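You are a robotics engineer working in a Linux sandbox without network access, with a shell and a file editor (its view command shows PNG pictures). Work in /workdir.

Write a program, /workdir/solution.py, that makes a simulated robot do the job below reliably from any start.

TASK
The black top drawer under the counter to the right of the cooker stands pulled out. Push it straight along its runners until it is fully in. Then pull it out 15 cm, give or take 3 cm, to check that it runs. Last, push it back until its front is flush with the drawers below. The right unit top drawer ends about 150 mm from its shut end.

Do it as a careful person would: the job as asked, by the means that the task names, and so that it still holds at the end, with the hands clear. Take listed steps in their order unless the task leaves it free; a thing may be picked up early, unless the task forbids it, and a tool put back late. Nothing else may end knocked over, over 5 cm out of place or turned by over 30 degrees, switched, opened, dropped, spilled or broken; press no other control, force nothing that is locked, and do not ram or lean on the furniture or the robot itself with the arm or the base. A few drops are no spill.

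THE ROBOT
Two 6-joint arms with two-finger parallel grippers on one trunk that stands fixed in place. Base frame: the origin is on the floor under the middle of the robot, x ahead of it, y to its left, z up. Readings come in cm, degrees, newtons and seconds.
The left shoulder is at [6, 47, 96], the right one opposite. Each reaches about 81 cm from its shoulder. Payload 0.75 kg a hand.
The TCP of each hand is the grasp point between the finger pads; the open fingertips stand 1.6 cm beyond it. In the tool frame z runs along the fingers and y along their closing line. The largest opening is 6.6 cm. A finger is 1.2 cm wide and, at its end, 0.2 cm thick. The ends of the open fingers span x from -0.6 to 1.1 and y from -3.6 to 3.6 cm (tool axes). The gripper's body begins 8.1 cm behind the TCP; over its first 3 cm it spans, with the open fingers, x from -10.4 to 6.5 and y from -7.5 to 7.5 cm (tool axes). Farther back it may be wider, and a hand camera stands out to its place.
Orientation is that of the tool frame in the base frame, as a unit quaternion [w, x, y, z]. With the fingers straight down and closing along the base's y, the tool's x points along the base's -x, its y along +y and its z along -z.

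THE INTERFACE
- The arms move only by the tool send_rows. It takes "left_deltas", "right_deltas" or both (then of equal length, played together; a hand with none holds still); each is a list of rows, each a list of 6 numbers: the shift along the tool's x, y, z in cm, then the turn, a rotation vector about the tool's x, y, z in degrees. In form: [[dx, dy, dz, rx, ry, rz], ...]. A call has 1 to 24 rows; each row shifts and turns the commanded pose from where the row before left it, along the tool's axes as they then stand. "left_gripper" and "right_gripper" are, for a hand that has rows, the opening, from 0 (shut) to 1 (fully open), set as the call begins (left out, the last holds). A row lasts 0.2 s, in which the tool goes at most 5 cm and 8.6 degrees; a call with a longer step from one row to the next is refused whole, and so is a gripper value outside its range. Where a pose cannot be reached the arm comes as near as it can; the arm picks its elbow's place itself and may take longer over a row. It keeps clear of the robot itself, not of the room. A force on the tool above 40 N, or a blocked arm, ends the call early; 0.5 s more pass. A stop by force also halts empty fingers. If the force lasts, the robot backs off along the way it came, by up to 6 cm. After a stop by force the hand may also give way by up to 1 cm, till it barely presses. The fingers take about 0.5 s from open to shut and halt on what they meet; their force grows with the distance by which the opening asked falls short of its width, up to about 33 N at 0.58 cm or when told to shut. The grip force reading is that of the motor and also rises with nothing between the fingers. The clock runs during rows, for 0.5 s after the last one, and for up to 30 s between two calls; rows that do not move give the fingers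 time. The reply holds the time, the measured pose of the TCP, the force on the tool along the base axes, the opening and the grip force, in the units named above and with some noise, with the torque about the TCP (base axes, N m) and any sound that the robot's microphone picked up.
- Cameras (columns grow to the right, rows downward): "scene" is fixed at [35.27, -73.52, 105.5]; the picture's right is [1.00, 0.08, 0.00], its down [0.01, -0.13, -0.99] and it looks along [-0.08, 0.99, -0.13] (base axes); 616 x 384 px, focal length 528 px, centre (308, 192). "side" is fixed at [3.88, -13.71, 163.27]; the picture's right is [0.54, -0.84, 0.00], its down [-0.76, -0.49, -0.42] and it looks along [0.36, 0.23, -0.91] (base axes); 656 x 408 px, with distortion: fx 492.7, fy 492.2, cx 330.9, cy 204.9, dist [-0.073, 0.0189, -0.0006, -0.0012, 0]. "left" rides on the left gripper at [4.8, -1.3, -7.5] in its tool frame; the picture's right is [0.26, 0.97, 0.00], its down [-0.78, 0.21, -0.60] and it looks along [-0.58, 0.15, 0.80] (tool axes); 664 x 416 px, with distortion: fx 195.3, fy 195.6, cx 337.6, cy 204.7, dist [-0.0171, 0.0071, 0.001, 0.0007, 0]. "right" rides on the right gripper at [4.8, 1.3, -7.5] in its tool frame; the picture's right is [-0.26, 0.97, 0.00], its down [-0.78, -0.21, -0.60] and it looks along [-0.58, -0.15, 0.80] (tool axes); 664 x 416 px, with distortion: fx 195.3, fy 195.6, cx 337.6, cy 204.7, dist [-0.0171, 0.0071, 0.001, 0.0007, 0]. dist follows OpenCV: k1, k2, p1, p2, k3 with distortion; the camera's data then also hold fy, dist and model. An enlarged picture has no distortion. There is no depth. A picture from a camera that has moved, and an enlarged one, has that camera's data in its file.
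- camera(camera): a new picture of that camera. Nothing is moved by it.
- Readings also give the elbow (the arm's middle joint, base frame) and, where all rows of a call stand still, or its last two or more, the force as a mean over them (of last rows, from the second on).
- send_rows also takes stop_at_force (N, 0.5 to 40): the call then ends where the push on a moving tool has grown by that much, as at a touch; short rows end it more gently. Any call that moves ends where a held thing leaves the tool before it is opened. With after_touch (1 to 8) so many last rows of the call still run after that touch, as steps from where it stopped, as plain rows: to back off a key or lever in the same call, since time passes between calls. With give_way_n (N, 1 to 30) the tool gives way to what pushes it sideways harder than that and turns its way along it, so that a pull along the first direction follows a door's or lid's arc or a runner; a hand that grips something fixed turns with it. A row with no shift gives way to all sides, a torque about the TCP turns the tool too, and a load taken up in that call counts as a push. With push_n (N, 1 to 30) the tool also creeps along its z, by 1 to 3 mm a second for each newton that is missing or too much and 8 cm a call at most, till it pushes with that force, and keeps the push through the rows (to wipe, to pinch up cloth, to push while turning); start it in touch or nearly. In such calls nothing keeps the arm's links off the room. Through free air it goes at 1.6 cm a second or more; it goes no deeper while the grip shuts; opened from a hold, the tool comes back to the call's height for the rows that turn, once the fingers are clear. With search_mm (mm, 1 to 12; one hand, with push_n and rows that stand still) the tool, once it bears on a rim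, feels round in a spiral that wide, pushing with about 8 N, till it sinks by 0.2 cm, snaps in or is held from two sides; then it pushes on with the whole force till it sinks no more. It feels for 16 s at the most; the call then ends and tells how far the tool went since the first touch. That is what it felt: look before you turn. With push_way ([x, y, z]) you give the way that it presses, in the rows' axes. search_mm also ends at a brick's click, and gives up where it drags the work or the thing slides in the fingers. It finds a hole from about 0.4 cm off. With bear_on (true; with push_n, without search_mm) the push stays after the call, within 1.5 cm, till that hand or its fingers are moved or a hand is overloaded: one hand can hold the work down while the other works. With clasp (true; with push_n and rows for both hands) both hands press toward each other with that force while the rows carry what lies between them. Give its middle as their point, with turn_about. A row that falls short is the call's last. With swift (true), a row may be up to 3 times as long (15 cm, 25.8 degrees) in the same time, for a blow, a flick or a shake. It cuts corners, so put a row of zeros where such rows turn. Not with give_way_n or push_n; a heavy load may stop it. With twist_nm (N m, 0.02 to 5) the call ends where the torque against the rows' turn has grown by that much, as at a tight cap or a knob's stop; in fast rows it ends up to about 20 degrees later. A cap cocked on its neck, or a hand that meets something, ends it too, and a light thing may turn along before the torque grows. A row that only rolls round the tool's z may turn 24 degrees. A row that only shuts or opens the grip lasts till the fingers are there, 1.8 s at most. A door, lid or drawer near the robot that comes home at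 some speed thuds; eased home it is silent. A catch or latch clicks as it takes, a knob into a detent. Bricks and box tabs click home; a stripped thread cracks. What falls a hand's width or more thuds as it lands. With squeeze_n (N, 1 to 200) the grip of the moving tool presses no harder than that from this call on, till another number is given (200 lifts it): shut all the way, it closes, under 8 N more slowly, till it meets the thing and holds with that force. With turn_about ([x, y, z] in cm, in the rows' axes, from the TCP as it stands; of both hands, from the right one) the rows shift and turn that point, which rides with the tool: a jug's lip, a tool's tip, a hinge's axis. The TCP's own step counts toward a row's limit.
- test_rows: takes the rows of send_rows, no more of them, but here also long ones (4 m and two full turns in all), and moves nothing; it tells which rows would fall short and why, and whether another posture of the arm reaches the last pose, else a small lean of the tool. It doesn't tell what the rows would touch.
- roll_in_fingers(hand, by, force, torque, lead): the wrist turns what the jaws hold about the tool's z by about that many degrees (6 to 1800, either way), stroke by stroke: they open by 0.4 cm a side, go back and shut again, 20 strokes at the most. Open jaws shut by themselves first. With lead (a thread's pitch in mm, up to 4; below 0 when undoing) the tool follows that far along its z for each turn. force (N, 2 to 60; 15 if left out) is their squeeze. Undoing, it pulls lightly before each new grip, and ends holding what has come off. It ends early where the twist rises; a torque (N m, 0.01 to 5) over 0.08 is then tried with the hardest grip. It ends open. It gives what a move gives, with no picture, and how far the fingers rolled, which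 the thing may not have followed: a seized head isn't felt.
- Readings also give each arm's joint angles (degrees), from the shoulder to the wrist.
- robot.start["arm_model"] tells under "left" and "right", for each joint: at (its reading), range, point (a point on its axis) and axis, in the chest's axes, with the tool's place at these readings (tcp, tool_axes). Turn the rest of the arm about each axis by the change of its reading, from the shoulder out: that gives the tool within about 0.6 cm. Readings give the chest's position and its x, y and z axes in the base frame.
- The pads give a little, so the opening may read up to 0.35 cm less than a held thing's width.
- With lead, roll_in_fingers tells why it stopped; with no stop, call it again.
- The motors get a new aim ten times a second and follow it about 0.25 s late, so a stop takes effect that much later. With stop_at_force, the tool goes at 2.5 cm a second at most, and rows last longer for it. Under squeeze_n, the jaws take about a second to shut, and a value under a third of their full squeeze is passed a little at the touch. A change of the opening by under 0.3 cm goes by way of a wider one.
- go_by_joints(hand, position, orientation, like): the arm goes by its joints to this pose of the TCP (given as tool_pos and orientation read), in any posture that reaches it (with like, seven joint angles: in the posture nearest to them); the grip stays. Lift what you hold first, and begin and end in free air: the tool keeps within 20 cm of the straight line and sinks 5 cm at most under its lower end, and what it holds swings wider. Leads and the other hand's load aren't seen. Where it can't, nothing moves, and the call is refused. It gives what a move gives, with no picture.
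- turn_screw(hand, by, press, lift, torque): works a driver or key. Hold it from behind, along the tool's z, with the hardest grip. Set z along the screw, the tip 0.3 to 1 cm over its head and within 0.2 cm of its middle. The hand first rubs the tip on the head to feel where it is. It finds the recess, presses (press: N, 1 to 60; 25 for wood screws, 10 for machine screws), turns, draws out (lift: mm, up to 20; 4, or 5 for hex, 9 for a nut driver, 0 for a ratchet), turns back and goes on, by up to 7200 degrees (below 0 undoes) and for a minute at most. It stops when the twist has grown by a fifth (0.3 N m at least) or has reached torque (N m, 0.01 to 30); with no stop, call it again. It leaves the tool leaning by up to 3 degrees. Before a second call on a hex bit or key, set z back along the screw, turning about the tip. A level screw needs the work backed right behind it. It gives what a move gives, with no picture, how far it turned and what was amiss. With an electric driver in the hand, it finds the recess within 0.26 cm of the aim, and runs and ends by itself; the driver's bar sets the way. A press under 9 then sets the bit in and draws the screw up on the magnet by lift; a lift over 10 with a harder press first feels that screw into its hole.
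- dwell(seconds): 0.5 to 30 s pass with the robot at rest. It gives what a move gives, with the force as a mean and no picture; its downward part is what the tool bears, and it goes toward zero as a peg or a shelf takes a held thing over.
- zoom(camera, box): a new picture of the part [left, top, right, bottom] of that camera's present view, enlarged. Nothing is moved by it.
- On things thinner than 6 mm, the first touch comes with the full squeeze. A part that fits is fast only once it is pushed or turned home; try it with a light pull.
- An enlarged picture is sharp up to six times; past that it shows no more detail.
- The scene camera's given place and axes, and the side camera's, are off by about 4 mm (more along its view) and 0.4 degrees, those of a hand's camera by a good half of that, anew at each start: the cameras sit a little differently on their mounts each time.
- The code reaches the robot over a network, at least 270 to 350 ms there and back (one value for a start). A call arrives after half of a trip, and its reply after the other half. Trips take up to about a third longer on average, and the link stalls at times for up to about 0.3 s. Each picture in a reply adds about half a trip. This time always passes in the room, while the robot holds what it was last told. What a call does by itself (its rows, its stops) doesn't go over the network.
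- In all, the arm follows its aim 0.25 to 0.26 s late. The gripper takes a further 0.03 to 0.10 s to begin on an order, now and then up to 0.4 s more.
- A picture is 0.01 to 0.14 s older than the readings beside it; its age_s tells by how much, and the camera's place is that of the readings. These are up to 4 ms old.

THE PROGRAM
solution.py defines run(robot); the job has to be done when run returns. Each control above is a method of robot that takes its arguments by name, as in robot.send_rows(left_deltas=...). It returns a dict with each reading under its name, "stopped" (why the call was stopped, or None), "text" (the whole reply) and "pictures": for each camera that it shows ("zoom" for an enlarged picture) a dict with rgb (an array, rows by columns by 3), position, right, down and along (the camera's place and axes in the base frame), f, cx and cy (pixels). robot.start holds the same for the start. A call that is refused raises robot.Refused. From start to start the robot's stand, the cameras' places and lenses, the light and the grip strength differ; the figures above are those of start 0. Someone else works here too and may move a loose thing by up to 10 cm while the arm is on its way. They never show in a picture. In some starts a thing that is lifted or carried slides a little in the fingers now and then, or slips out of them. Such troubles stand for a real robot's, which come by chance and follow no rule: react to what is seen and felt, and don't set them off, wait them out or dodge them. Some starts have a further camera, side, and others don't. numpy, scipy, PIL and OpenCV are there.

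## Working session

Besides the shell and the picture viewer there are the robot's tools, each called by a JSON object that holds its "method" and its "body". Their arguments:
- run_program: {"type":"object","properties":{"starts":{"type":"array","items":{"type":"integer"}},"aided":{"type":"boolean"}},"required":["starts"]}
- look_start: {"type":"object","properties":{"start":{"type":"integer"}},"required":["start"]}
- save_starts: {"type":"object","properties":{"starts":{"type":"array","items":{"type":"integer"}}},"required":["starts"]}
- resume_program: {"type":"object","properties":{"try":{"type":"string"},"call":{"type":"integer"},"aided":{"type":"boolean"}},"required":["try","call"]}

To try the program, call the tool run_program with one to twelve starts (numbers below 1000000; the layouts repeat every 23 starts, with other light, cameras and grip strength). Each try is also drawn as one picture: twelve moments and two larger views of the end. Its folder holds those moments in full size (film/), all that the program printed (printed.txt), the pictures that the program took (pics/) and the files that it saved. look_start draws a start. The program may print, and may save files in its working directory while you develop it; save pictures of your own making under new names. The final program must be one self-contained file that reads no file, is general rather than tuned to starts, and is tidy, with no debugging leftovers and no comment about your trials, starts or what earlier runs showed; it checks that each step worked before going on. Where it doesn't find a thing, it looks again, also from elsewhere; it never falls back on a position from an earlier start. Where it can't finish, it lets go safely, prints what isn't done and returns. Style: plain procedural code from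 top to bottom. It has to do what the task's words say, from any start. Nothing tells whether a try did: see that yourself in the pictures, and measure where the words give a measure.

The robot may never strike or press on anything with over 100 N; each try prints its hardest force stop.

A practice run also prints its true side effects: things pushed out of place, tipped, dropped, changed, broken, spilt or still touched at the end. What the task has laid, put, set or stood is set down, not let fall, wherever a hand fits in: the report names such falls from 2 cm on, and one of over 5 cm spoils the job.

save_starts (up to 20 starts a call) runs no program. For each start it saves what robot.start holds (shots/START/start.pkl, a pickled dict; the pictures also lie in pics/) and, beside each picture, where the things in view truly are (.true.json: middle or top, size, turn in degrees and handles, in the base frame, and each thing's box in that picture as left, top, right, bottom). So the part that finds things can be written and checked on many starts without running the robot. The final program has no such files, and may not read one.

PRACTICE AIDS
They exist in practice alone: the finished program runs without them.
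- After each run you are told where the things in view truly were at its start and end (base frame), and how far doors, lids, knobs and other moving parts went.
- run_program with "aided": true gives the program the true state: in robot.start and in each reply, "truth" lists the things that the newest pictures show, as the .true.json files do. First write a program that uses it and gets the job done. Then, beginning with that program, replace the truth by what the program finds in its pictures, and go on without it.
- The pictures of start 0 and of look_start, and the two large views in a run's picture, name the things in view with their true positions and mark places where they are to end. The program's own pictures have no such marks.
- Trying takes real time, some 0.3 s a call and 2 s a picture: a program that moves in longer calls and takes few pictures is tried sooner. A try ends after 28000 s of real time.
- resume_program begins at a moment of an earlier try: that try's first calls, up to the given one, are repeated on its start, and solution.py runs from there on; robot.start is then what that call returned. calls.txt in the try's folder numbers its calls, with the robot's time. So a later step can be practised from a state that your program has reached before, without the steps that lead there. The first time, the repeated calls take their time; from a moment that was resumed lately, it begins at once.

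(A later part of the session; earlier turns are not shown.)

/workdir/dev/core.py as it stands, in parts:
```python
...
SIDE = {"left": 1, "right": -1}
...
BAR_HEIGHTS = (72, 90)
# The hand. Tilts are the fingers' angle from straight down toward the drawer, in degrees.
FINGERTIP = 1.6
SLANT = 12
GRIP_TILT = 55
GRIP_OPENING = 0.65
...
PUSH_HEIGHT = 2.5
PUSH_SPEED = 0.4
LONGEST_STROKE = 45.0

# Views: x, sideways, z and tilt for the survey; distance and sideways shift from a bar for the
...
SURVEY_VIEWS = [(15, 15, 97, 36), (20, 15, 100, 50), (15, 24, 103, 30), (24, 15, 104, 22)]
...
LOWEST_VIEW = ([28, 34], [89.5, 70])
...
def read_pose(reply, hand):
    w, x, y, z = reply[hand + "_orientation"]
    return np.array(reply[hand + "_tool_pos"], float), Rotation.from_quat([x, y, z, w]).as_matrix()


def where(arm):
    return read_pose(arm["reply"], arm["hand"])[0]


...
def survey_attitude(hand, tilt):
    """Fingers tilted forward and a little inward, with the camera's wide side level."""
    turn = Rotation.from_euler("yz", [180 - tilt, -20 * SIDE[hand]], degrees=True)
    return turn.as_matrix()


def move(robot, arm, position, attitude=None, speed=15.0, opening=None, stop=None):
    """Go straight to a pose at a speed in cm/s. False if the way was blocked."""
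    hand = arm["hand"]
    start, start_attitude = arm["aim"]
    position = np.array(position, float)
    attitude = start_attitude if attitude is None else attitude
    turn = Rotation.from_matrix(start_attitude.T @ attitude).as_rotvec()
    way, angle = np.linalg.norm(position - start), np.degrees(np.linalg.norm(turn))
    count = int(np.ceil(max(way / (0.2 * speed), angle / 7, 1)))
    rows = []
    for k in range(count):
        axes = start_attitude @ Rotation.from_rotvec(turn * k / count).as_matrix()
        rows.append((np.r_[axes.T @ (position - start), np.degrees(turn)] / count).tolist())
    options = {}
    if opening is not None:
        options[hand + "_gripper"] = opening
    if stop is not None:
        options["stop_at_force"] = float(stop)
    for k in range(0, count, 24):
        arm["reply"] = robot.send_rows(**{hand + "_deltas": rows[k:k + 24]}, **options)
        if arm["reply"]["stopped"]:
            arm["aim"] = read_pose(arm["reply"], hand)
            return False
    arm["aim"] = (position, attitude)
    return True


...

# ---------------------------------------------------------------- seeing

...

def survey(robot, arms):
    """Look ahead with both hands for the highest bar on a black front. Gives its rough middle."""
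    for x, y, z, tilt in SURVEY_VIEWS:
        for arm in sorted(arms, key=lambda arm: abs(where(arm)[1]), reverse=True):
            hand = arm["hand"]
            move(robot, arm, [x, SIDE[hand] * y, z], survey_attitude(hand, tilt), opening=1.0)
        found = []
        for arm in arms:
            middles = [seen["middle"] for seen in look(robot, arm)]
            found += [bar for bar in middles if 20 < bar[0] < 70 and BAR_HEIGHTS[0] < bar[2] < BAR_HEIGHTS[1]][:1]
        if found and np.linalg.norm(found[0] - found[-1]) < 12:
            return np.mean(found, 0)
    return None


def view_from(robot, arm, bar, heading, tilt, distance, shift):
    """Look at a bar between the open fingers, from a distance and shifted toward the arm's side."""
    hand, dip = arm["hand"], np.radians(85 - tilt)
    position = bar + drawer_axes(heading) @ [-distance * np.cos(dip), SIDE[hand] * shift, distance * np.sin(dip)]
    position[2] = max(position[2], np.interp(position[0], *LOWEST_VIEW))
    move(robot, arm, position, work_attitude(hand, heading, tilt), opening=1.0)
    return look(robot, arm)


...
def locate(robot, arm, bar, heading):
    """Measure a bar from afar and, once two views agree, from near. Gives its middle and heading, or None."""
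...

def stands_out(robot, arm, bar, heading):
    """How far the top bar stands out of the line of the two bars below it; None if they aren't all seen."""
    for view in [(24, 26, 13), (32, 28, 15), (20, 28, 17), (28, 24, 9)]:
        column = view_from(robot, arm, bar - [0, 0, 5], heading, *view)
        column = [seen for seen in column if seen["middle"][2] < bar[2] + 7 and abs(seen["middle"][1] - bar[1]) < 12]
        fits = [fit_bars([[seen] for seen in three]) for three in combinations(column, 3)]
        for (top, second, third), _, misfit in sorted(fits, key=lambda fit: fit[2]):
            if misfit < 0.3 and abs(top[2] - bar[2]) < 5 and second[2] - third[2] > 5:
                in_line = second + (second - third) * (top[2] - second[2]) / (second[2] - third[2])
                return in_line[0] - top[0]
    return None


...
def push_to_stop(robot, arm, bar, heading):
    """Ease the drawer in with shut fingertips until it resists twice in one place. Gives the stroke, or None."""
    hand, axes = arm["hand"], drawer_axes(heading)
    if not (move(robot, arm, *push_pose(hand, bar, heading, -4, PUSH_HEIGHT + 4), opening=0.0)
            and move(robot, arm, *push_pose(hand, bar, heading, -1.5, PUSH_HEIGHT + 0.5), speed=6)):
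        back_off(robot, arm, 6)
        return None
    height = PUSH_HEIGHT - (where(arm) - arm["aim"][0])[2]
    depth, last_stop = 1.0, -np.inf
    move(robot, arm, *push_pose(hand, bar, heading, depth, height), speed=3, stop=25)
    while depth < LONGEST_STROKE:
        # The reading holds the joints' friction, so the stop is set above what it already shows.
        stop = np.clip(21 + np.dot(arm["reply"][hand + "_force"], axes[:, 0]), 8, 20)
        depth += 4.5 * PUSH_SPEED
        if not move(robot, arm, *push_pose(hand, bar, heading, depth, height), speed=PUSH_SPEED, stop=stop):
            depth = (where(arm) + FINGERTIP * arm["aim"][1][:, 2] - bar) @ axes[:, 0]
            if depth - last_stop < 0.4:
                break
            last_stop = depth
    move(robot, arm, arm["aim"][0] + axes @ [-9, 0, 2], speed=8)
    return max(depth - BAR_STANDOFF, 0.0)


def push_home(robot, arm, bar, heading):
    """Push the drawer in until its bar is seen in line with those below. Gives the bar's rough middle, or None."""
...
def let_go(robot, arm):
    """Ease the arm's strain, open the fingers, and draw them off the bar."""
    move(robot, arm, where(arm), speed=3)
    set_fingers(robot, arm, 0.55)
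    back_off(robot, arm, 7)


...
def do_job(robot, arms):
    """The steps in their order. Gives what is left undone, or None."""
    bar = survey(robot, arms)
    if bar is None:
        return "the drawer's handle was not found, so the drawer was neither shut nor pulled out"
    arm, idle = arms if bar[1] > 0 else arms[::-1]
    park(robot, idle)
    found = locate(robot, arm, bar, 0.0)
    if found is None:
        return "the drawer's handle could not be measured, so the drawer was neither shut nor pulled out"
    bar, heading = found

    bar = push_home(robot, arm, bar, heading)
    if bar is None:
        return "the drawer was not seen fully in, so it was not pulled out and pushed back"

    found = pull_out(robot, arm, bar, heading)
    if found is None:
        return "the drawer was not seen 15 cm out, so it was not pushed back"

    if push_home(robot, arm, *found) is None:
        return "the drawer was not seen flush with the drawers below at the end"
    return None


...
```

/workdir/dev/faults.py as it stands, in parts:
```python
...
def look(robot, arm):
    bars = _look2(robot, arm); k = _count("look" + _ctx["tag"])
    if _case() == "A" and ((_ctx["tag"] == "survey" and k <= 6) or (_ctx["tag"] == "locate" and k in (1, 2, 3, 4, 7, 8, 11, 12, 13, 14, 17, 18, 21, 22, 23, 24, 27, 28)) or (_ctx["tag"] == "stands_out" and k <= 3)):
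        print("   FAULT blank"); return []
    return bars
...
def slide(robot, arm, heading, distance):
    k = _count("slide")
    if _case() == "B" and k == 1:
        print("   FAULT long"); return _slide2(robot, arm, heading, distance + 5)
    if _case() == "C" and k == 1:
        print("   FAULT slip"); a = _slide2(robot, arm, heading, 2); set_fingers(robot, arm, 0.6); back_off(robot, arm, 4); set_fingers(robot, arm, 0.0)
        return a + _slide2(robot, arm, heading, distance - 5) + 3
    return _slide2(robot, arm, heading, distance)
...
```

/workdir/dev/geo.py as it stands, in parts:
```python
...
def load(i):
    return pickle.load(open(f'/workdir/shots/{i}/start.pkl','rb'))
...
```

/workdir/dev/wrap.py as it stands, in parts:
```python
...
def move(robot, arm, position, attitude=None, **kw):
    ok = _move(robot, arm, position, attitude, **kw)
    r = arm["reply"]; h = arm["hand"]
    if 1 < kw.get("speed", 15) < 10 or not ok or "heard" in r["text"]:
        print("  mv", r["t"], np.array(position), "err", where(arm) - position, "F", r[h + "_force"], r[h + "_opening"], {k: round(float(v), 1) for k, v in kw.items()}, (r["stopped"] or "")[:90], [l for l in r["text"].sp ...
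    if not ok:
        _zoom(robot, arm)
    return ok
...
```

```bash
cd /workdir; cat dev/kin.py; python - <<'E'
import pickle
s=pickle.load(open('shots/0/start.pkl','rb'))
for j in s['arm_model']['right']['joints'] if isinstance(s['arm_model']['right'],dict) and 'joints' in s['arm_model']['right'] else [s['arm_model']['right']]: print(j)
E
```

```text
import numpy as np
from scipy.spatial.transform import Rotation as Ro
from scipy.optimize import least_squares
def fk(m,q,chest=np.array([0,0,96.])):
    R=np.eye(3); t=np.zeros(3); pts=[]
    for k in range(7):
        p=np.array(m['point'][k]); a=np.array(m['axis'][k])
        pts.append(R@p+t+chest)
        if np.linalg.norm(a)<.5: continue
        Rk=Ro.from_rotvec(a/np.linalg.norm(a)*np.radians(q[k]-m['at'][k])).as_matrix()
        t=t+R@(p-Rk@p); R=R@Rk
    return R@np.array(m['tcp'])+t+chest, R@np.array(m['tool_axes']).T, np.array(pts)
def ik(m,p,R,q0):
    idx=[0,1,3,4,5,6]
    rg=np.array(m['range'])[idx]
    def f(v):
        q=np.zeros(7); q[idx]=v
        a,B,_=fk(m,q)
        return np.r_[a-p,20*Ro.from_matrix(B.T@R).as_rotvec()]
    r=least_squares(f,np.array(q0)[idx],bounds=(rg[:,0],rg[:,1]))
    q=np.zeros(7); q[idx]=r.x
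    return q,np.linalg.norm(r.fun)
def grip_R(side,th,ph):
    th,ph=np.radians([th,ph])
    z0=np.array([np.sin(th),0,-np.cos(th)]); y=side*np.array([np.cos(th),0,np.sin(th)])
    z=np.cos(ph)*z0+np.sin(ph)*np.array([0,-side,0])
    return np.c_[np.cross(y,z),y,z]
{'at': [51.46, 14.37, 0.0, 77.46, -0.01, 88.81, 51.4], 'range': [[-175.0, 175.0], [-104.0, 70.0], [0.0, 0.0], [2.0, 178.0], [-175.0, 175.0], [-105.0, 126.0], [-175.0, 175.0]], 'point': [[6.0, -47.0, -4.8], [6.0, -47.0, 0.0], [6.0, -47.0, 0.0], [14.23, -36.67, 27.58], [26.69, -21.03, 26.95], [32.91, -13.21, 26.63], [32.84, -13.3, 16.15]], 'axis': [[0.0, 0.0, 1.0], [-0.7822, 0.6231, 0.0], [0.0, 0.0, 0.0], [-0.7822, 0.6231, 0.0], [0.6227, 0.7818, -0.0319], [-0.7822, 0.6231, -0.0001], [-0.0068, -0.0088, -0.9999]], 'slides': [False, False, False, False, False, False, False], 'tcp': [32.79, -13.39, 6.65], 'tool_axes': [[-1.0, -0.0003, 0.006], [-0.0003, 1.0, -0.0088], [-0.006, -0.0088, -0.9999]]}
```

```bash
cd /workdir; python - <<'E'
import pickle,numpy as np
from PIL import Image,ImageDraw
log=pickle.load(open('runs/009_start13/log.pkl','rb'))
W=Image.new('RGB',(664*3,416*2))
for k,i in enumerate((10,11,12,13,14,22)):
    tag,cam,r,last=log[i]
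    im=Image.fromarray(np.asarray(r['pictures'][cam]['rgb']).astype('uint8'));ImageDraw.Draw(im).text((5,5),f'{i} {tag}',fill='yellow')
    W.paste(im,(664*(k%3),416*(k//3)))
W.save('dev/v.png')
E
python dev/held2.py runs/009_start13; cut -c1-200 runs/009_start11/printed.txt | grep -v "look\|fit"
```

```text
runs/009_start13 right gap 0.0 bar y,z in tool [-0.01  2.    0.04  0.29] -0.33
survey
locate
   FAULT short
push_to_stop
  mv 20.0 [26.86 -1.71 85.49] err [-0.21 -0.21  0.43] F [-3.4, -10.6, 4.3] 0.0 {'speed': 6.0}  []
  mv 21.9 [29.36 -1.68 84.56] err [-0.19 -0.2   0.35] F [-5.8, -14.8, 4.1] 0.0 {'speed': 3.0, 'stop': 25.0}  []
  mv 52.4 [39.76 -1.57 84.13] err [-1.18  0.61  0.44] F [1.9, 1.2, -0.9] 0.0 {'speed': 0.4, 'stop': 9.7} stopped in row 18 (right hand): the force on the tool changed by as much as was asked; the []
     truth {'H': array([35.7, -0.5, 80.9]), 'now': 17.95}
  mv 63.4 [42.09 -1.55 84.01] err [-1.76  0.55  0.54] F [1.1, 1.6, -0.4] 0.0 {'speed': 0.4, 'stop': 11.2} stopped in row 15 (right hand): the force on the tool changed by as much as was asked; the []
     truth {'H': array([37.5, -0.5, 80.9]), 'now': 16.07}
  mv 68.3 [42.1  -1.55 84.01] err [-1.46  0.47  0.58] F [0.5, -3.4, 0.3] 0.0 {'speed': 0.4, 'stop': 20.0} stopped in row 18 (right hand): the force on the tool changed by as much as was asked; the []
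     truth {'H': array([37.9, -0.5, 80.9]), 'now': 15.71}
  mv 70.8 [31.64 -1.17 86.59] err [ 0.17  0.14 -1.05] F [4.4, 15.0, -10.2] 0.0 {'speed': 8.0}  []
stands_out
locate
push_to_stop
  mv 90.8 [35.64 -1.43 85.88] err [-0.24 -0.05  0.67] F [-5.0, -10.2, 4.7] 0.0 {'speed': 6.0}  []
  mv 92.7 [38.05 -1.45 84.6 ] err [-0.31  0.09  0.45] F [-5.8, -15.3, 4.3] 0.0 {'speed': 3.0, 'stop': 25.0}  []
  mv 151.4 [57.66 -1.61 84.26] err [-1.46  0.33  0.27] F [3.1, 3.8, 0.1] 0.0 {'speed': 0.4, 'stop': 8.0} stopped in row 22 (right hand): the force on the tool changed by as much as was asked; the []
     truth {'H': array([53.6, -0.5, 80.9]), 'now': -0.0}
  mv 154.2 [57.99 -1.61 84.26] err [-1.76  0.42  0.32] F [3.6, 4.7, 0.3] 0.0 {'speed': 0.4, 'stop': 20.0} stopped in row 8 (right hand): the force on the tool changed by as much as was asked; the  []
     truth {'H': array([53.6, -0.5, 80.9]), 'now': -0.0}
  mv 156.8 [47.23 -1.11 86.58] err [ 0.11 -0.07 -1.36] F [10.0, 15.1, -9.8] 0.0 {'speed': 8.0}  []
stands_out
Pushed the drawer in to its stop; it is within 0.1 cm of the drawers below.
locate
take_bar
  mv 169.9 [50.28 -2.19 84.39] err [ 0.   -0.3   0.71] F [-9.5, -15.0, 5.9] 4.27 {'speed': 8.0, 'opening': 0.7}  []
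  mv 172.2 [52.29 -1.4  82.28] err [-0.23 -0.    0.74] F [-13.2, -15.6, 5.8] 4.27 {'speed': 2.5, 'stop': 16.0}  []
  mv 174.2 [54.52 -1.2  80.85] err [-0.24  0.05  0.6 ] F [-14.1, -16.0, 6.9] 4.27 {'speed': 2.5, 'stop': 16.0}  []
  fingers 0.0 1.03 moved [ 0.04  0.04 -0.14] at [54.32 -1.11 81.31] [-14.3, -15.4, 6.5]
   FAULT slip
slide
  mv 178.2 [52.52 -1.17 80.85] err [0.62 0.07 0.5 ] F [16.9, 18.0, 0.7] 1.01 {'speed': 3.5}  []
  mv 179.4 [51.7  -1.16 80.85] err [0.55 0.07 0.54] F [16.4, 16.5, 0.1] 1.0 {'speed': 3.5}  []
  fingers 0.6 4.0 moved [-0.4   0.01 -0.34] at [51.85 -1.08 81.05] [5.9, 7.7, -1.0]
  mv 183.0 [48.49 -1.96 83.09] err [-0.02 -0.25 -1.44] F [12.2, 15.6, -9.6] 4.0 {'speed': 6.0}  []
  fingers 0.0 0.0 moved [-0.05 -0.03  0.03] at [48.42 -2.24 81.68] [9.7, 14.4, -9.6]
slide
  mv 189.4 [38.49 -1.85 83.09] err [ 0.17 -0.1  -0.98] F [7.7, 15.3, -9.3] 0.0 {'speed': 3.5}  []
let_go
  mv 190.7 [38.66 -1.95 82.11] err [0.05 0.19 0.24] F [1.6, 8.0, -0.3] 0.0 {'speed': 3.0}  []
  fingers 0.55 3.6 moved [0.04 0.04 0.05] at [38.75 -1.72 82.4 ] [2.3, 7.9, -0.3]
  mv 194.7 [33.04 -3.34 86.04] err [ 0.33 -0.01 -0.88] F [6.2, 15.2, -8.4] 3.6 {'speed': 6.0}  []
locate
take_bar
  mv 205.8 [47.47 -2.33 84.32] err [ 0.18 -0.25  0.65] F [-8.3, -15.4, 4.1] 4.3 {'speed': 8.0, 'opening': 0.7}  []
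  mv 207.8 [49.29 -1.57 82.27] err [-0.08 -0.11  0.62] F [-10.4, -14.6, 5.8] 4.3 {'speed': 2.5, 'stop': 16.0}  []
  mv 209.8 [51.57 -1.22 80.89] err [-0.14 -0.18  0.63] F [-12.7, -14.3, 7.2] 4.3 {'speed': 2.5, 'stop': 16.0}  []
  fingers 0.0 1.02 moved [ 0.04  0.04 -0.09] at [51.47 -1.36 81.43] [-11.9, -16.2, 6.4]
slide
  mv 217.0 [39.38 -1.09 80.89] err [ 1.44 -0.13  0.74] F [10.9, 10.5, 0.5] 0.97 {'speed': 3.5}  []
  mv 218.4 [37.84 -1.07 80.89] err [ 1.44 -0.15  0.77] F [11.2, 10.0, 0.9] 0.97 {'speed': 3.5}  []
let_go
  mv 219.8 [39.28 -1.22 81.66] err [ 0.08  0.01 -0.05] F [-1.6, 5.3, -0.1] 0.96 {'speed': 3.0}  []
  fingers 0.55 3.66 moved [-0.02  0.08 -0.1 ] at [39.34 -1.13 81.51] [1.3, 4.5, -1.6]
  mv 223.9 [33.66 -2.61 85.59] err [ 0.23  0.05 -0.8 ] F [5.9, 15.0, -9.7] 3.66 {'speed': 6.0}  []
locate
Pulled the drawer out; it stands 15.1 cm from its shut end.
push_to_stop
  mv 235.6 [36.25 -1.34 85.78] err [0.05 0.33 1.06] F [-0.3, 0.0, 5.3] 0.0 {'speed': 6.0}  []
  mv 237.5 [38.66 -1.37 84.1 ] err [-0.17  0.16  0.66] F [-6.6, -15.2, 5.5] 0.0 {'speed': 3.0, 'stop': 25.0}  []
  mv 294.1 [58.29 -1.58 83.79] err [-2.09  0.2   0.59] F [1.3, 3.1, -0.2] 0.0 {'speed': 0.4, 'stop': 8.0} stopped in row 11 (right hand): the force on the tool changed by as much as was asked; the []
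     truth {'H': array([53.6, -0.5, 80.9]), 'now': -0.0}
  mv 296.5 [58.   -1.58 83.79] err [-1.8   0.23  0.6 ] F [2.9, 4.1, -0.4] 0.0 {'speed': 0.4, 'stop': 20.0} stopped in row 5 (right hand): the force on the tool changed by as much as was asked; the  []
     truth {'H': array([53.6, -0.5, 80.9]), 'now': -0.0}
  mv 299.0 [47.2  -1.25 86.39] err [ 0.14 -0.1  -1.35] F [10.2, 15.6, -9.7] 0.0 {'speed': 8.0}  []
stands_out
Pushed the drawer in to its stop; it is within 0.1 cm of the drawers below.
Done: the drawer ran in, out and in again, and is flush.
```

View /workdir/dev/v.png

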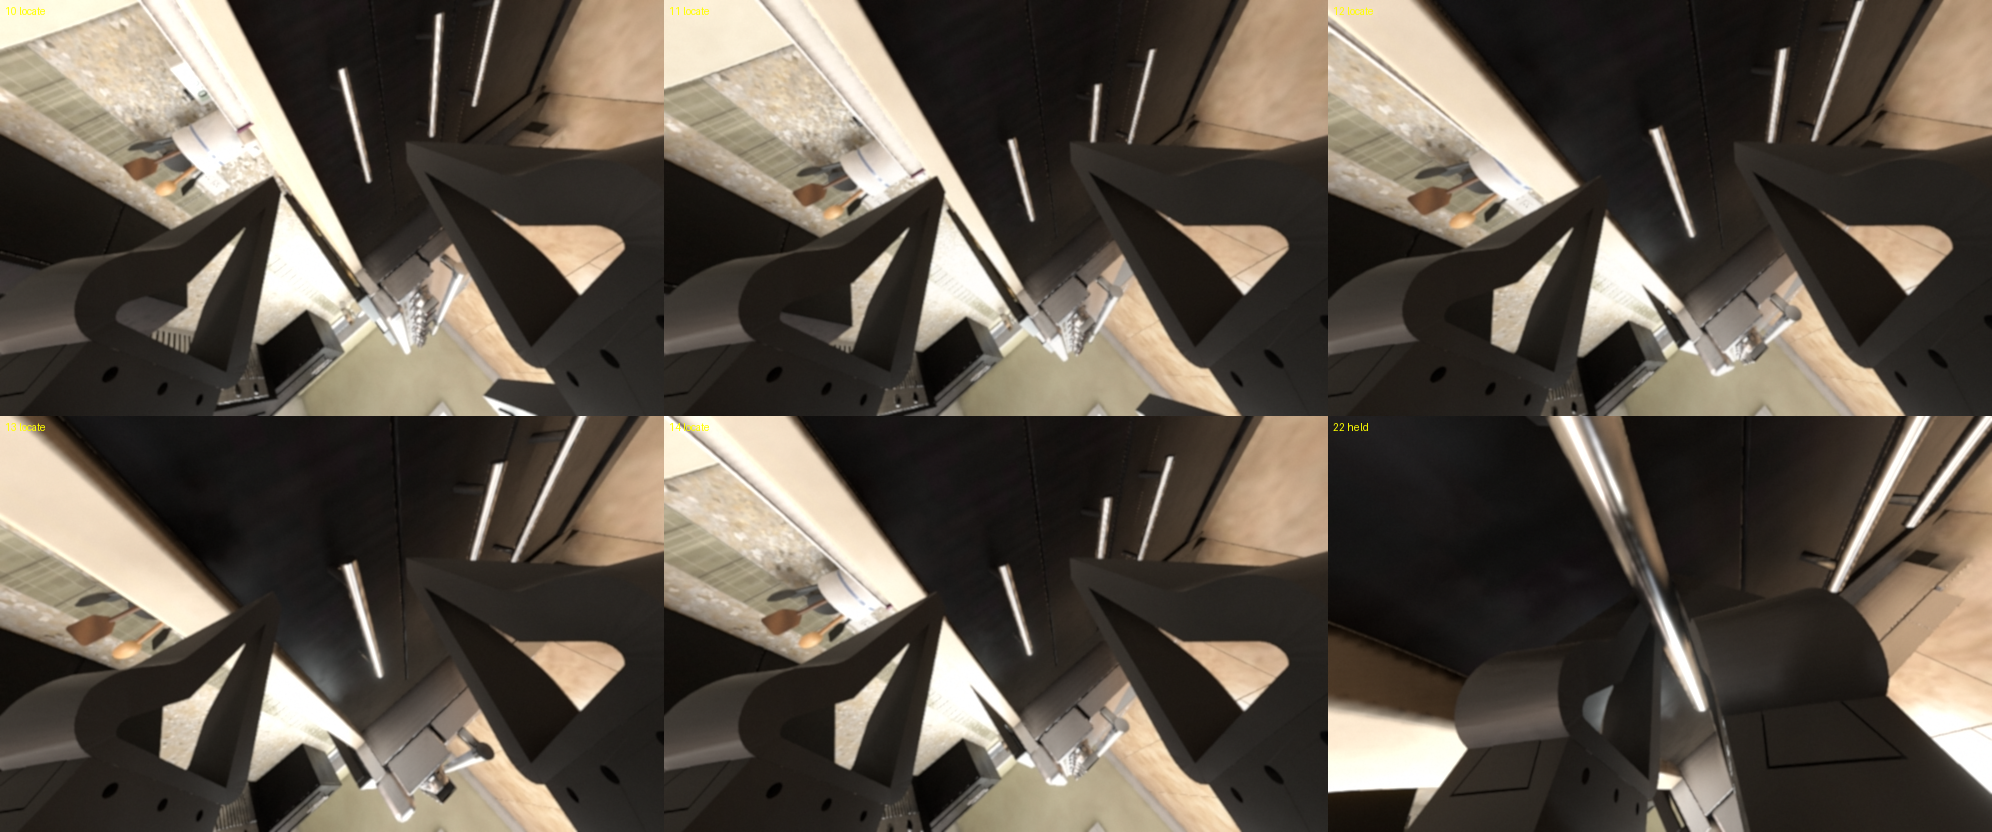

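```bash
cd /workdir; python - <<'E'
import pickle,numpy as np
from PIL import Image,ImageDraw
ims=[]
for d in ('009_start11','009_start13','007_start8'):
    log=pickle.load(open(f'runs/{d}/log.pkl','rb'))
    z=[e for e in log if e[0]=='zoom' and e[3]['stopped'] and e[3]['right_tool_pos'][0]<45]
    for e in z:
        im=Image.fromarray(np.asarray(e[2]['pictures']['zoom']['rgb']).astype('uint8')).resize((800,500));ImageDraw.Draw(im).text((5,5),d,fill='yellow');ims.append(im)
        print(d,e[3]['right_joint angles'],e[3]['stopped']); print([l for l in e[3]['text'].split('\n') if 'left_' not in l and 'chest' not in l])
W=Image.new('RGB',(1600,1000))
for k,im in enumerate([ims[0],ims[2],ims[3],ims[4]]): W.paste(im,(800*(k%2),500*(k//2)))
W.save('dev/v.png')
E
```

```text
009_start11 [68.4, 37.4, 0.0, 96.4, -86.7, 41.9, 38.9] stopped in row 18 (right hand): the force on the tool changed by as much as was asked; the commanded pose now lies on the row's line, as far along as the tool got
['t: 52.4', 'right_tool_pos: [38.58, -0.96, 84.57]', 'right_orientation: [-0.4, 0.663, -0.577, 0.261]', 'right_force: [1.9, 1.2, -0.9]', 'right_wrist_torque: [0.09, 0.14, 0.19]', 'right_opening: 0.0', 'right_finger_force: 16.8', 'right_joint angles: [68.4, 37.4, 0.0, 96.4, -86.7, 41.9, 38.9]', 'right_elbow: [14.51, -25.71, 116.19]', "right joints allow a turn about the tool's z of: [130.0, -210.0]", "stopped in row 18 (right hand): the force on the tool changed by as much as was asked; the commanded pose now lies on the row's line, as far along as the tool got"]
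009_start11 [67.1, 39.4, 0.0, 95.9, -94.6, 43.4, 44.3] stopped in row 15 (right hand): the force on the tool changed by as much as was asked; the commanded pose now lies on the row's line, as far along as the tool got
['t: 63.4', 'right_tool_pos: [40.33, -1.0, 84.55]', 'right_orientation: [-0.427, 0.651, -0.561, 0.281]', 'right_force: [1.1, 1.6, -0.4]', 'right_wrist_torque: [0.04, 0.06, 0.13]', 'right_opening: 0.0', 'right_finger_force: 17.2', 'right_joint angles: [67.1, 39.4, 0.0, 95.9, -94.6, 43.4, 44.3]', 'right_elbow: [15.2, -25.18, 115.39]', "right joints allow a turn about the tool's z of: [130.0, -220.0]", "stopped in row 15 (right hand): the force on the tool changed by as much as was asked; the commanded pose now lies on the row's line, as far along as the tool got"]
009_start11 [66.9, 39.9, 0.0, 95.5, -95.3, 44.4, 44.6] stopped in row 18 (right hand): the force on the tool changed by as much as was asked; the commanded pose now lies on the row's line, as far along as the tool got
['t: 68.3', 'right_tool_pos: [40.64, -1.08, 84.59]', 'right_orientation: [-0.429, 0.648, -0.559, 0.29]', 'right_force: [0.5, -3.4, 0.3]', 'right_wrist_torque: [0.07, 0.2, 0.26]', 'right_opening: 0.0', 'right_finger_force: 17.0', 'right_joint angles: [66.9, 39.9, 0.0, 95.5, -95.3, 44.4, 44.6]', 'right_elbow: [15.31, -25.07, 115.18]', "right joints allow a turn about the tool's z of: [130.0, -220.0]", "stopped in row 18 (right hand): the force on the tool changed by as much as was asked; the commanded pose now lies on the row's line, as far along as the tool got"]
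009_start13 [64.8, 36.4, 0.0, 105.1, -101.1, 42.8, 51.9] stopped in row 5 (right hand): the force on the tool changed by as much as was asked; the commanded pose now lies on the row's line, as far along as the tool got
['t: 65.9', 'right_tool_pos: [40.4, -5.21, 83.27]', 'right_orientation: [-0.416, 0.654, -0.565, 0.284]', 'right_force: [1.1, 3.1, -1.8]', 'right_wrist_torque: [0.03, 0.1, 0.06]', 'right_opening: 0.0', 'right_finger_force: 25.6', 'right_joint angles: [64.8, 36.4, 0.0, 105.1, -101.1, 42.8, 51.9]', 'right_elbow: [15.6, -26.5, 116.61]', "right joints allow a turn about the tool's z of: [120.0, -220.0]", "stopped in row 5 (right hand): the force on the tool changed by as much as was asked; the commanded pose now lies on the row's line, as far along as the tool got"]
007_start8 [70.2, 39.4, 0.0, 92.4, -79.7, 41.8, 34.7] stopped in row 22 (right hand): the force on the tool changed by as much as was asked; the commanded pose now lies on the row's line, as far along as the tool got
['t: 44.5', 'right_tool_pos: [37.1, 0.84, 83.72]', 'right_orientation: [-0.386, 0.666, -0.591, 0.242]', 'right_force: [3.4, 3.8, -0.1]', 'right_wrist_torque: [-0.03, -0.06, 0.08]', 'right_opening: 0.0', 'right_finger_force: 25.5', 'right_joint angles: [70.2, 39.4, 0.0, 92.4, -79.7, 41.8, 34.7]', 'right_elbow: [14.01, -24.69, 115.39]', "right joints allow a turn about the tool's z of: [140.0, -210.0]", "stopped in row 22 (right hand): the force on the tool changed by as much as was asked; the commanded pose now lies on the row's line, as far along as the tool got"]
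```

View /workdir/dev/v.png

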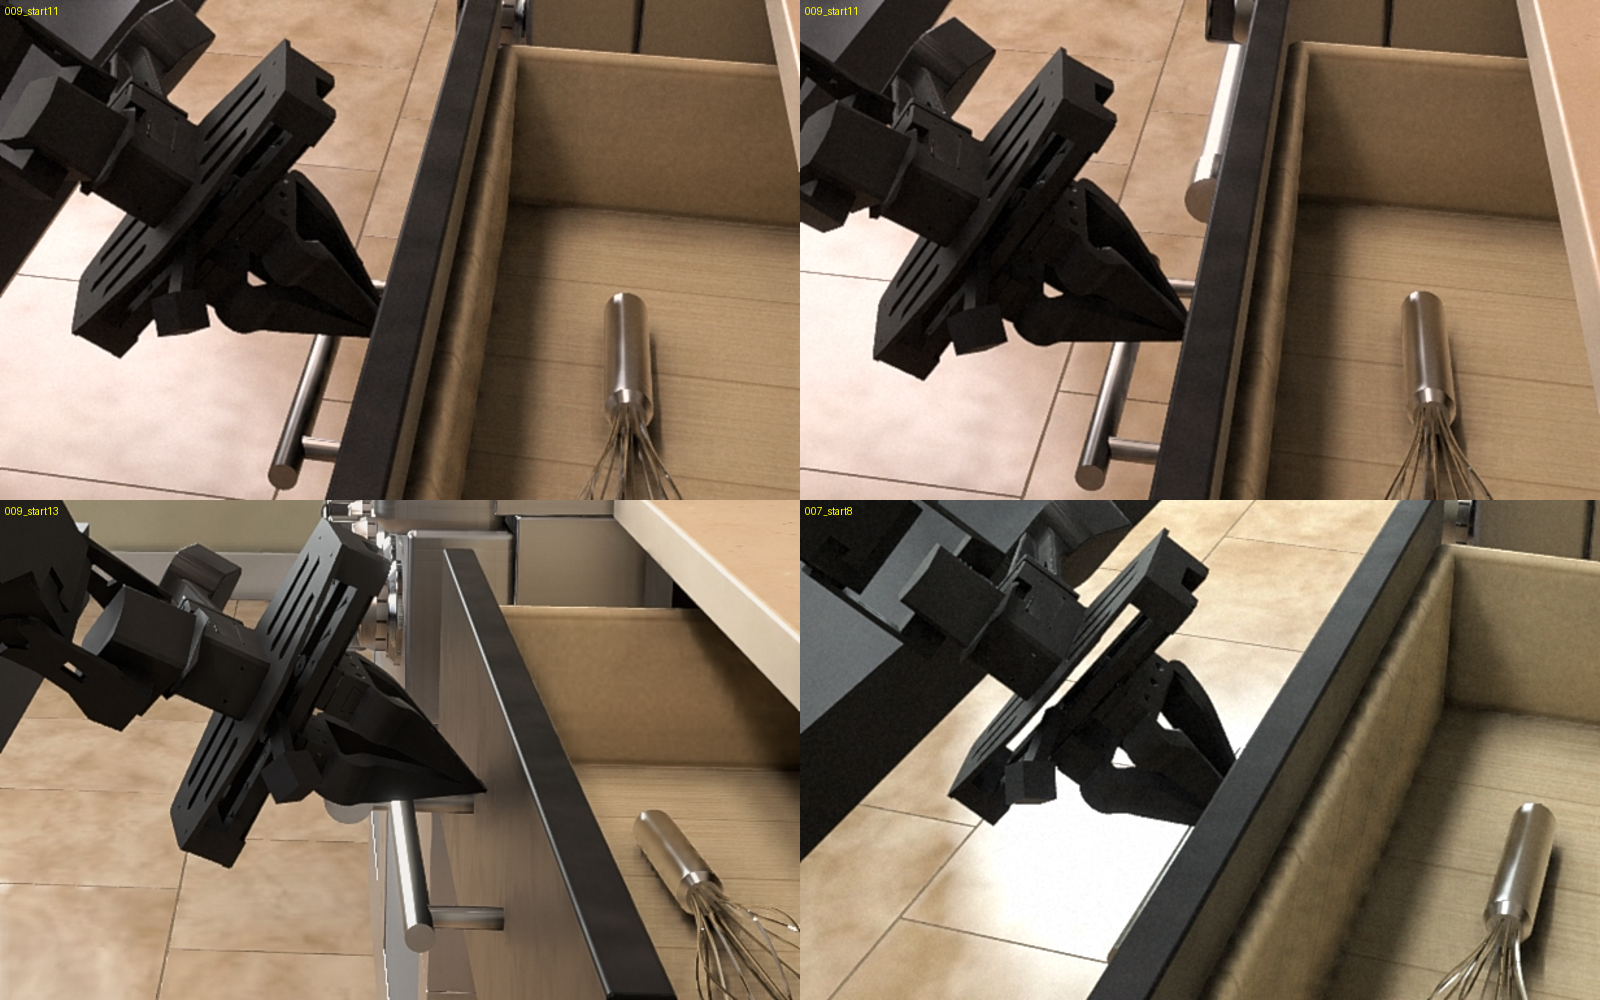

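```bash
cd /workdir; python - <<'E'
s=open('dev/core.py').read()
def rep(a,b):
    global s
    assert s.count(a)==1,(s.count(a),a)
    s=s.replace(a,b)
a=s.index("def move(robot, arm"); b=s.index("# ---------------------------------------------------------------- seeing")
s=s[:a]+'''def send(robot, arm, rows, options):
    """Play rows. False if they were stopped or fell short; the commanded pose is then where the hand is."""
    hand = arm["hand"]
    arm["reply"] = reply = robot.send_rows(**{hand + "_deltas": rows}, **options)
    if reply["stopped"] or "out of reach" in reply["text"]:
        arm["aim"] = read_pose(reply, hand)
        return False
    return True


def move(robot, arm, position, attitude=None, speed=15.0, opening=None, stop=None):
    """Go straight to a pose at a speed in cm/s. False if the hand didn't get there."""
    hand = arm["hand"]
    start, start_attitude = arm["aim"]
    position = np.array(position, float)
    attitude = start_attitude if attitude is None else attitude
    turn = Rotation.from_matrix(start_attitude.T @ attitude).as_rotvec()
    way, angle = np.linalg.norm(position - start), np.degrees(np.linalg.norm(turn))
    count = int(np.ceil(max(way / (0.2 * speed), angle / 7, 1)))
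    rows = []
    for k in range(count):
        axes = start_attitude @ Rotation.from_rotvec(turn * k / count).as_matrix()
        rows.append((np.r_[axes.T @ (position - start), np.degrees(turn)] / count).tolist())
    options = {}
    if opening is not None:
        options[hand + "_gripper"] = opening
    if stop is not None:
        options["stop_at_force"] = float(stop)
    for k in range(0, count, 24):
        if not send(robot, arm, rows[k:k + 24], options):
            return False
    arrived = np.linalg.norm(where(arm) - position) < GREATEST_LAG
    arm["aim"] = (position, attitude) if arrived else read_pose(arm["reply"], hand)
    return arrived


def set_fingers(robot, arm, opening):
    """Set the opening and wait for the fingers."""
    send(robot, arm, [[0.0] * 6] * 5, {arm["hand"] + "_gripper": opening})


def back_off(robot, arm):
    """Draw the hand back along its fingers, clear of what they touched."""
    position, attitude = arm["aim"]
    move(robot, arm, position - 5 * attitude[:, 2], speed=6)


def rise(robot, arm, height):
    """Lift the hand straight up to a height, unless it is about that high already."""
    x, y, z = arm["aim"][0]
    if z < height - 2:
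        move(robot, arm, [x, y, height])


def park(robot, arm):
    """Bring the hand up and aside, over the robot's own table."""
    rise(robot, arm, 98)
    move(robot, arm, [20, 34 * SIDE[arm["hand"]], 110], survey_attitude(arm["hand"], 10), opening=1.0)


'''+s[b:]
rep("back_off(robot, arm, 6)","back_off(robot, arm)")
rep("back_off(robot, arm, 7)","back_off(robot, arm)")
rep("FINGERTIP = 1.6\n","FINGERTIP = 1.6\nGREATEST_LAG = 3.5\n")
rep("PUSH_SPEED = 0.4\n","PUSH_SPEED = 0.4\nPUSH_FORCE = 24.0\n")
rep('''        stop = np.clip(21 + np.dot(arm["reply"][hand + "_force"], axes[:, 0]), 8, 20)''','''        stop = np.clip(PUSH_FORCE + np.dot(arm["reply"][hand + "_force"], axes[:, 0]), 8, PUSH_FORCE)''')
rep("speed=3, stop=25)","speed=3, stop=PUSH_FORCE)")
rep("depth - last_stop < 0.4","depth - last_stop < 0.25")
rep('''    position[2] = max(position[2], np.interp(position[0], *LOWEST_VIEW))
''','''    position[2] = max(position[2], np.interp(position[0], *LOWEST_VIEW))
    rise(robot, arm, position[2])
''')
a=s.index("def survey(robot, arms):"); b=s.index("def view_from(")
s=s[:a]+'''def survey(robot, arms, x, y, z, tilt):
    """Look ahead with both hands for the highest bar on a black front. Gives its rough middle, or None."""
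    for arm in sorted(arms, key=lambda arm: abs(where(arm)[1]), reverse=True):
        hand = arm["hand"]
        move(robot, arm, [x, SIDE[hand] * y, z], survey_attitude(hand, tilt), opening=1.0)
    found = []
    for arm in arms:
        middles = [seen["middle"] for seen in look(robot, arm)]
        found += [bar for bar in middles if 20 < bar[0] < 70 and BAR_HEIGHTS[0] < bar[2] < BAR_HEIGHTS[1]][:1]
    return np.mean(found, 0) if found and np.linalg.norm(found[0] - found[-1]) < 12 else None


'''+s[b:]
rep('''def stands_out(''','''def find_drawer(robot, arms):
    """Find and measure the top drawer's bar. Gives the nearer arm and the bar's pose, or None."""
    for view in SURVEY_VIEWS:
        bar = survey(robot, arms, *view)
        if bar is None:
            continue
        arm, idle = arms if bar[1] > 0 else arms[::-1]
        park(robot, idle)
        found = locate(robot, arm, bar, 0.0)
        if found is not None:
            return (arm, *found)
        park(robot, arm)
    return None


def stands_out(''')
a=s.index("    bar = survey(robot, arms)\n"); b=s.index("    bar = push_home(robot, arm, bar, heading)\n    if bar is None")
s=s[:a]+'''    found = find_drawer(robot, arms)
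    if found is None:
        return "the drawer's handle was not found, so the drawer was neither shut nor pulled out"
    arm, bar, heading = found

'''+s[b:]
open('dev/core.py','w').write(s)
w=open('dev/wrap.py').read()
w=w.replace('''if "heard" in l or "so far" in l]''','''if "heard" in l or "so far" in l or "reach" in l]''')
open('dev/wrap.py','w').write(w)
f=open('dev/faults.py').read()
f=f.replace("back_off(robot, arm, 4)","back_off(robot, arm)").replace('_ctx["tag"] == "survey" and k <= 6','_ctx["tag"] == "survey" and k <= 2')
open('dev/faults.py','w').write(f)
E
cat > dev/sv.py <<'E'

def do_job(robot, arms):
    for v in [(15, 15, 97, 36), (15, 24, 103, 30), (12, 20, 100, 40), (10, 14, 104, 34), (18, 22, 98, 42), (20, 15, 100, 50), (17, 18, 108, 30), (12, 28, 98, 44)]:
        print(v); survey(robot, arms, *v)
E
cat dev/core.py dev/wrap.py dev/sv.py > solution.py; python -c "import solution"; python - <<'E'
import pickle
for i in range(23):
    s=pickle.load(open(f'/workdir/shots/{i}/start.pkl','rb')); print(i,s['left_tool_pos'],s['right_tool_pos'],s['left_orientation'],s['right_orientation'])
E
```

```text
0 [26.46, 11.96, 107.0] [32.78, -13.39, 102.64] [-0.003, 0.0, 1.0, 0.005] [-0.003, 0.0, 1.0, -0.004]
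1 [33.78, 10.62, 102.26] [37.57, -18.27, 101.29] [-0.003, 0.001, 1.0, 0.004] [-0.006, 0.0, 1.0, -0.004]
2 [32.61, 13.97, 101.92] [39.2, -14.45, 96.89] [-0.003, 0.0, 1.0, 0.005] [-0.005, -0.001, 1.0, -0.005]
3 [31.6, 16.1, 106.66] [38.81, -15.41, 96.95] [-0.002, 0.0, 1.0, 0.004] [-0.005, -0.001, 1.0, -0.003]
4 [28.5, 5.56, 105.45] [42.87, -29.79, 100.76] [-0.004, 0.001, 1.0, 0.006] [-0.004, -0.001, 1.0, -0.002]
5 [33.16, 12.38, 102.19] [32.5, -14.06, 103.88] [-0.004, 0.0, 1.0, 0.005] [-0.004, -0.001, 1.0, -0.005]
6 [30.85, 17.44, 107.2] [27.52, -9.18, 105.68] [-0.003, 0.001, 1.0, 0.005] [-0.004, 0.001, 1.0, -0.005]
7 [34.29, 8.72, 99.77] [36.43, -20.55, 102.84] [-0.004, 0.0, 1.0, 0.006] [-0.004, -0.001, 1.0, -0.004]
8 [25.93, 13.06, 109.99] [31.81, -15.53, 105.14] [-0.003, 0.001, 1.0, 0.005] [-0.003, 0.0, 1.0, -0.005]
9 [34.62, 23.51, 105.68] [33.85, -10.28, 100.18] [-0.004, 0.001, 1.0, 0.003] [-0.003, -0.001, 1.0, -0.004]
10 [33.96, 9.96, 101.09] [40.92, -28.25, 101.3] [-0.004, 0.001, 1.0, 0.006] [-0.005, -0.001, 1.0, -0.002]
11 [26.99, 10.76, 106.91] [33.28, -12.17, 104.03] [-0.003, 0.001, 1.0, 0.006] [-0.003, -0.001, 1.0, -0.005]
12 [26.55, 11.71, 107.66] [28.24, -6.55, 105.66] [-0.003, 0.0, 1.0, 0.005] [-0.003, -0.001, 1.0, -0.004]
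13 [34.22, 8.98, 99.71] [35.17, -22.58, 107.09] [-0.003, 0.001, 1.0, 0.006] [-0.004, 0.0, 1.0, -0.002]
14 [39.02, 14.95, 97.0] [33.07, -12.62, 101.06] [-0.004, 0.001, 1.0, 0.004] [-0.004, -0.001, 1.0, -0.005]
15 [31.61, 16.0, 109.18] [31.55, -16.07, 108.43] [-0.004, 0.001, 1.0, 0.004] [-0.004, 0.0, 1.0, -0.003]
16 [38.64, 16.01, 97.04] [32.47, -14.16, 103.62] [-0.004, 0.0, 1.0, 0.004] [-0.003, -0.002, 1.0, -0.004]
17 [31.35, 16.58, 104.15] [32.52, -13.91, 102.07] [-0.003, 0.001, 1.0, 0.005] [-0.004, -0.001, 1.0, -0.004]
18 [31.87, 15.48, 102.08] [31.32, -16.56, 109.66] [-0.003, 0.0, 1.0, 0.005] [-0.003, -0.001, 1.0, -0.003]
19 [32.61, 13.95, 102.04] [27.16, -10.21, 107.82] [-0.003, 0.0, 1.0, 0.004] [-0.004, 0.0, 1.0, -0.005]
20 [32.97, 13.02, 99.24] [37.15, -19.17, 100.26] [-0.004, 0.001, 1.0, 0.004] [-0.004, -0.001, 1.0, -0.004]
21 [31.54, 16.14, 108.21] [33.2, -12.24, 104.89] [-0.003, 0.0, 1.0, 0.004] [-0.004, 0.0, 1.0, -0.004]
22 [31.31, 16.59, 109.87] [26.09, -12.68, 107.55] [-0.003, 0.001, 1.0, 0.003] [-0.003, 0.0, 1.0, -0.005]
```

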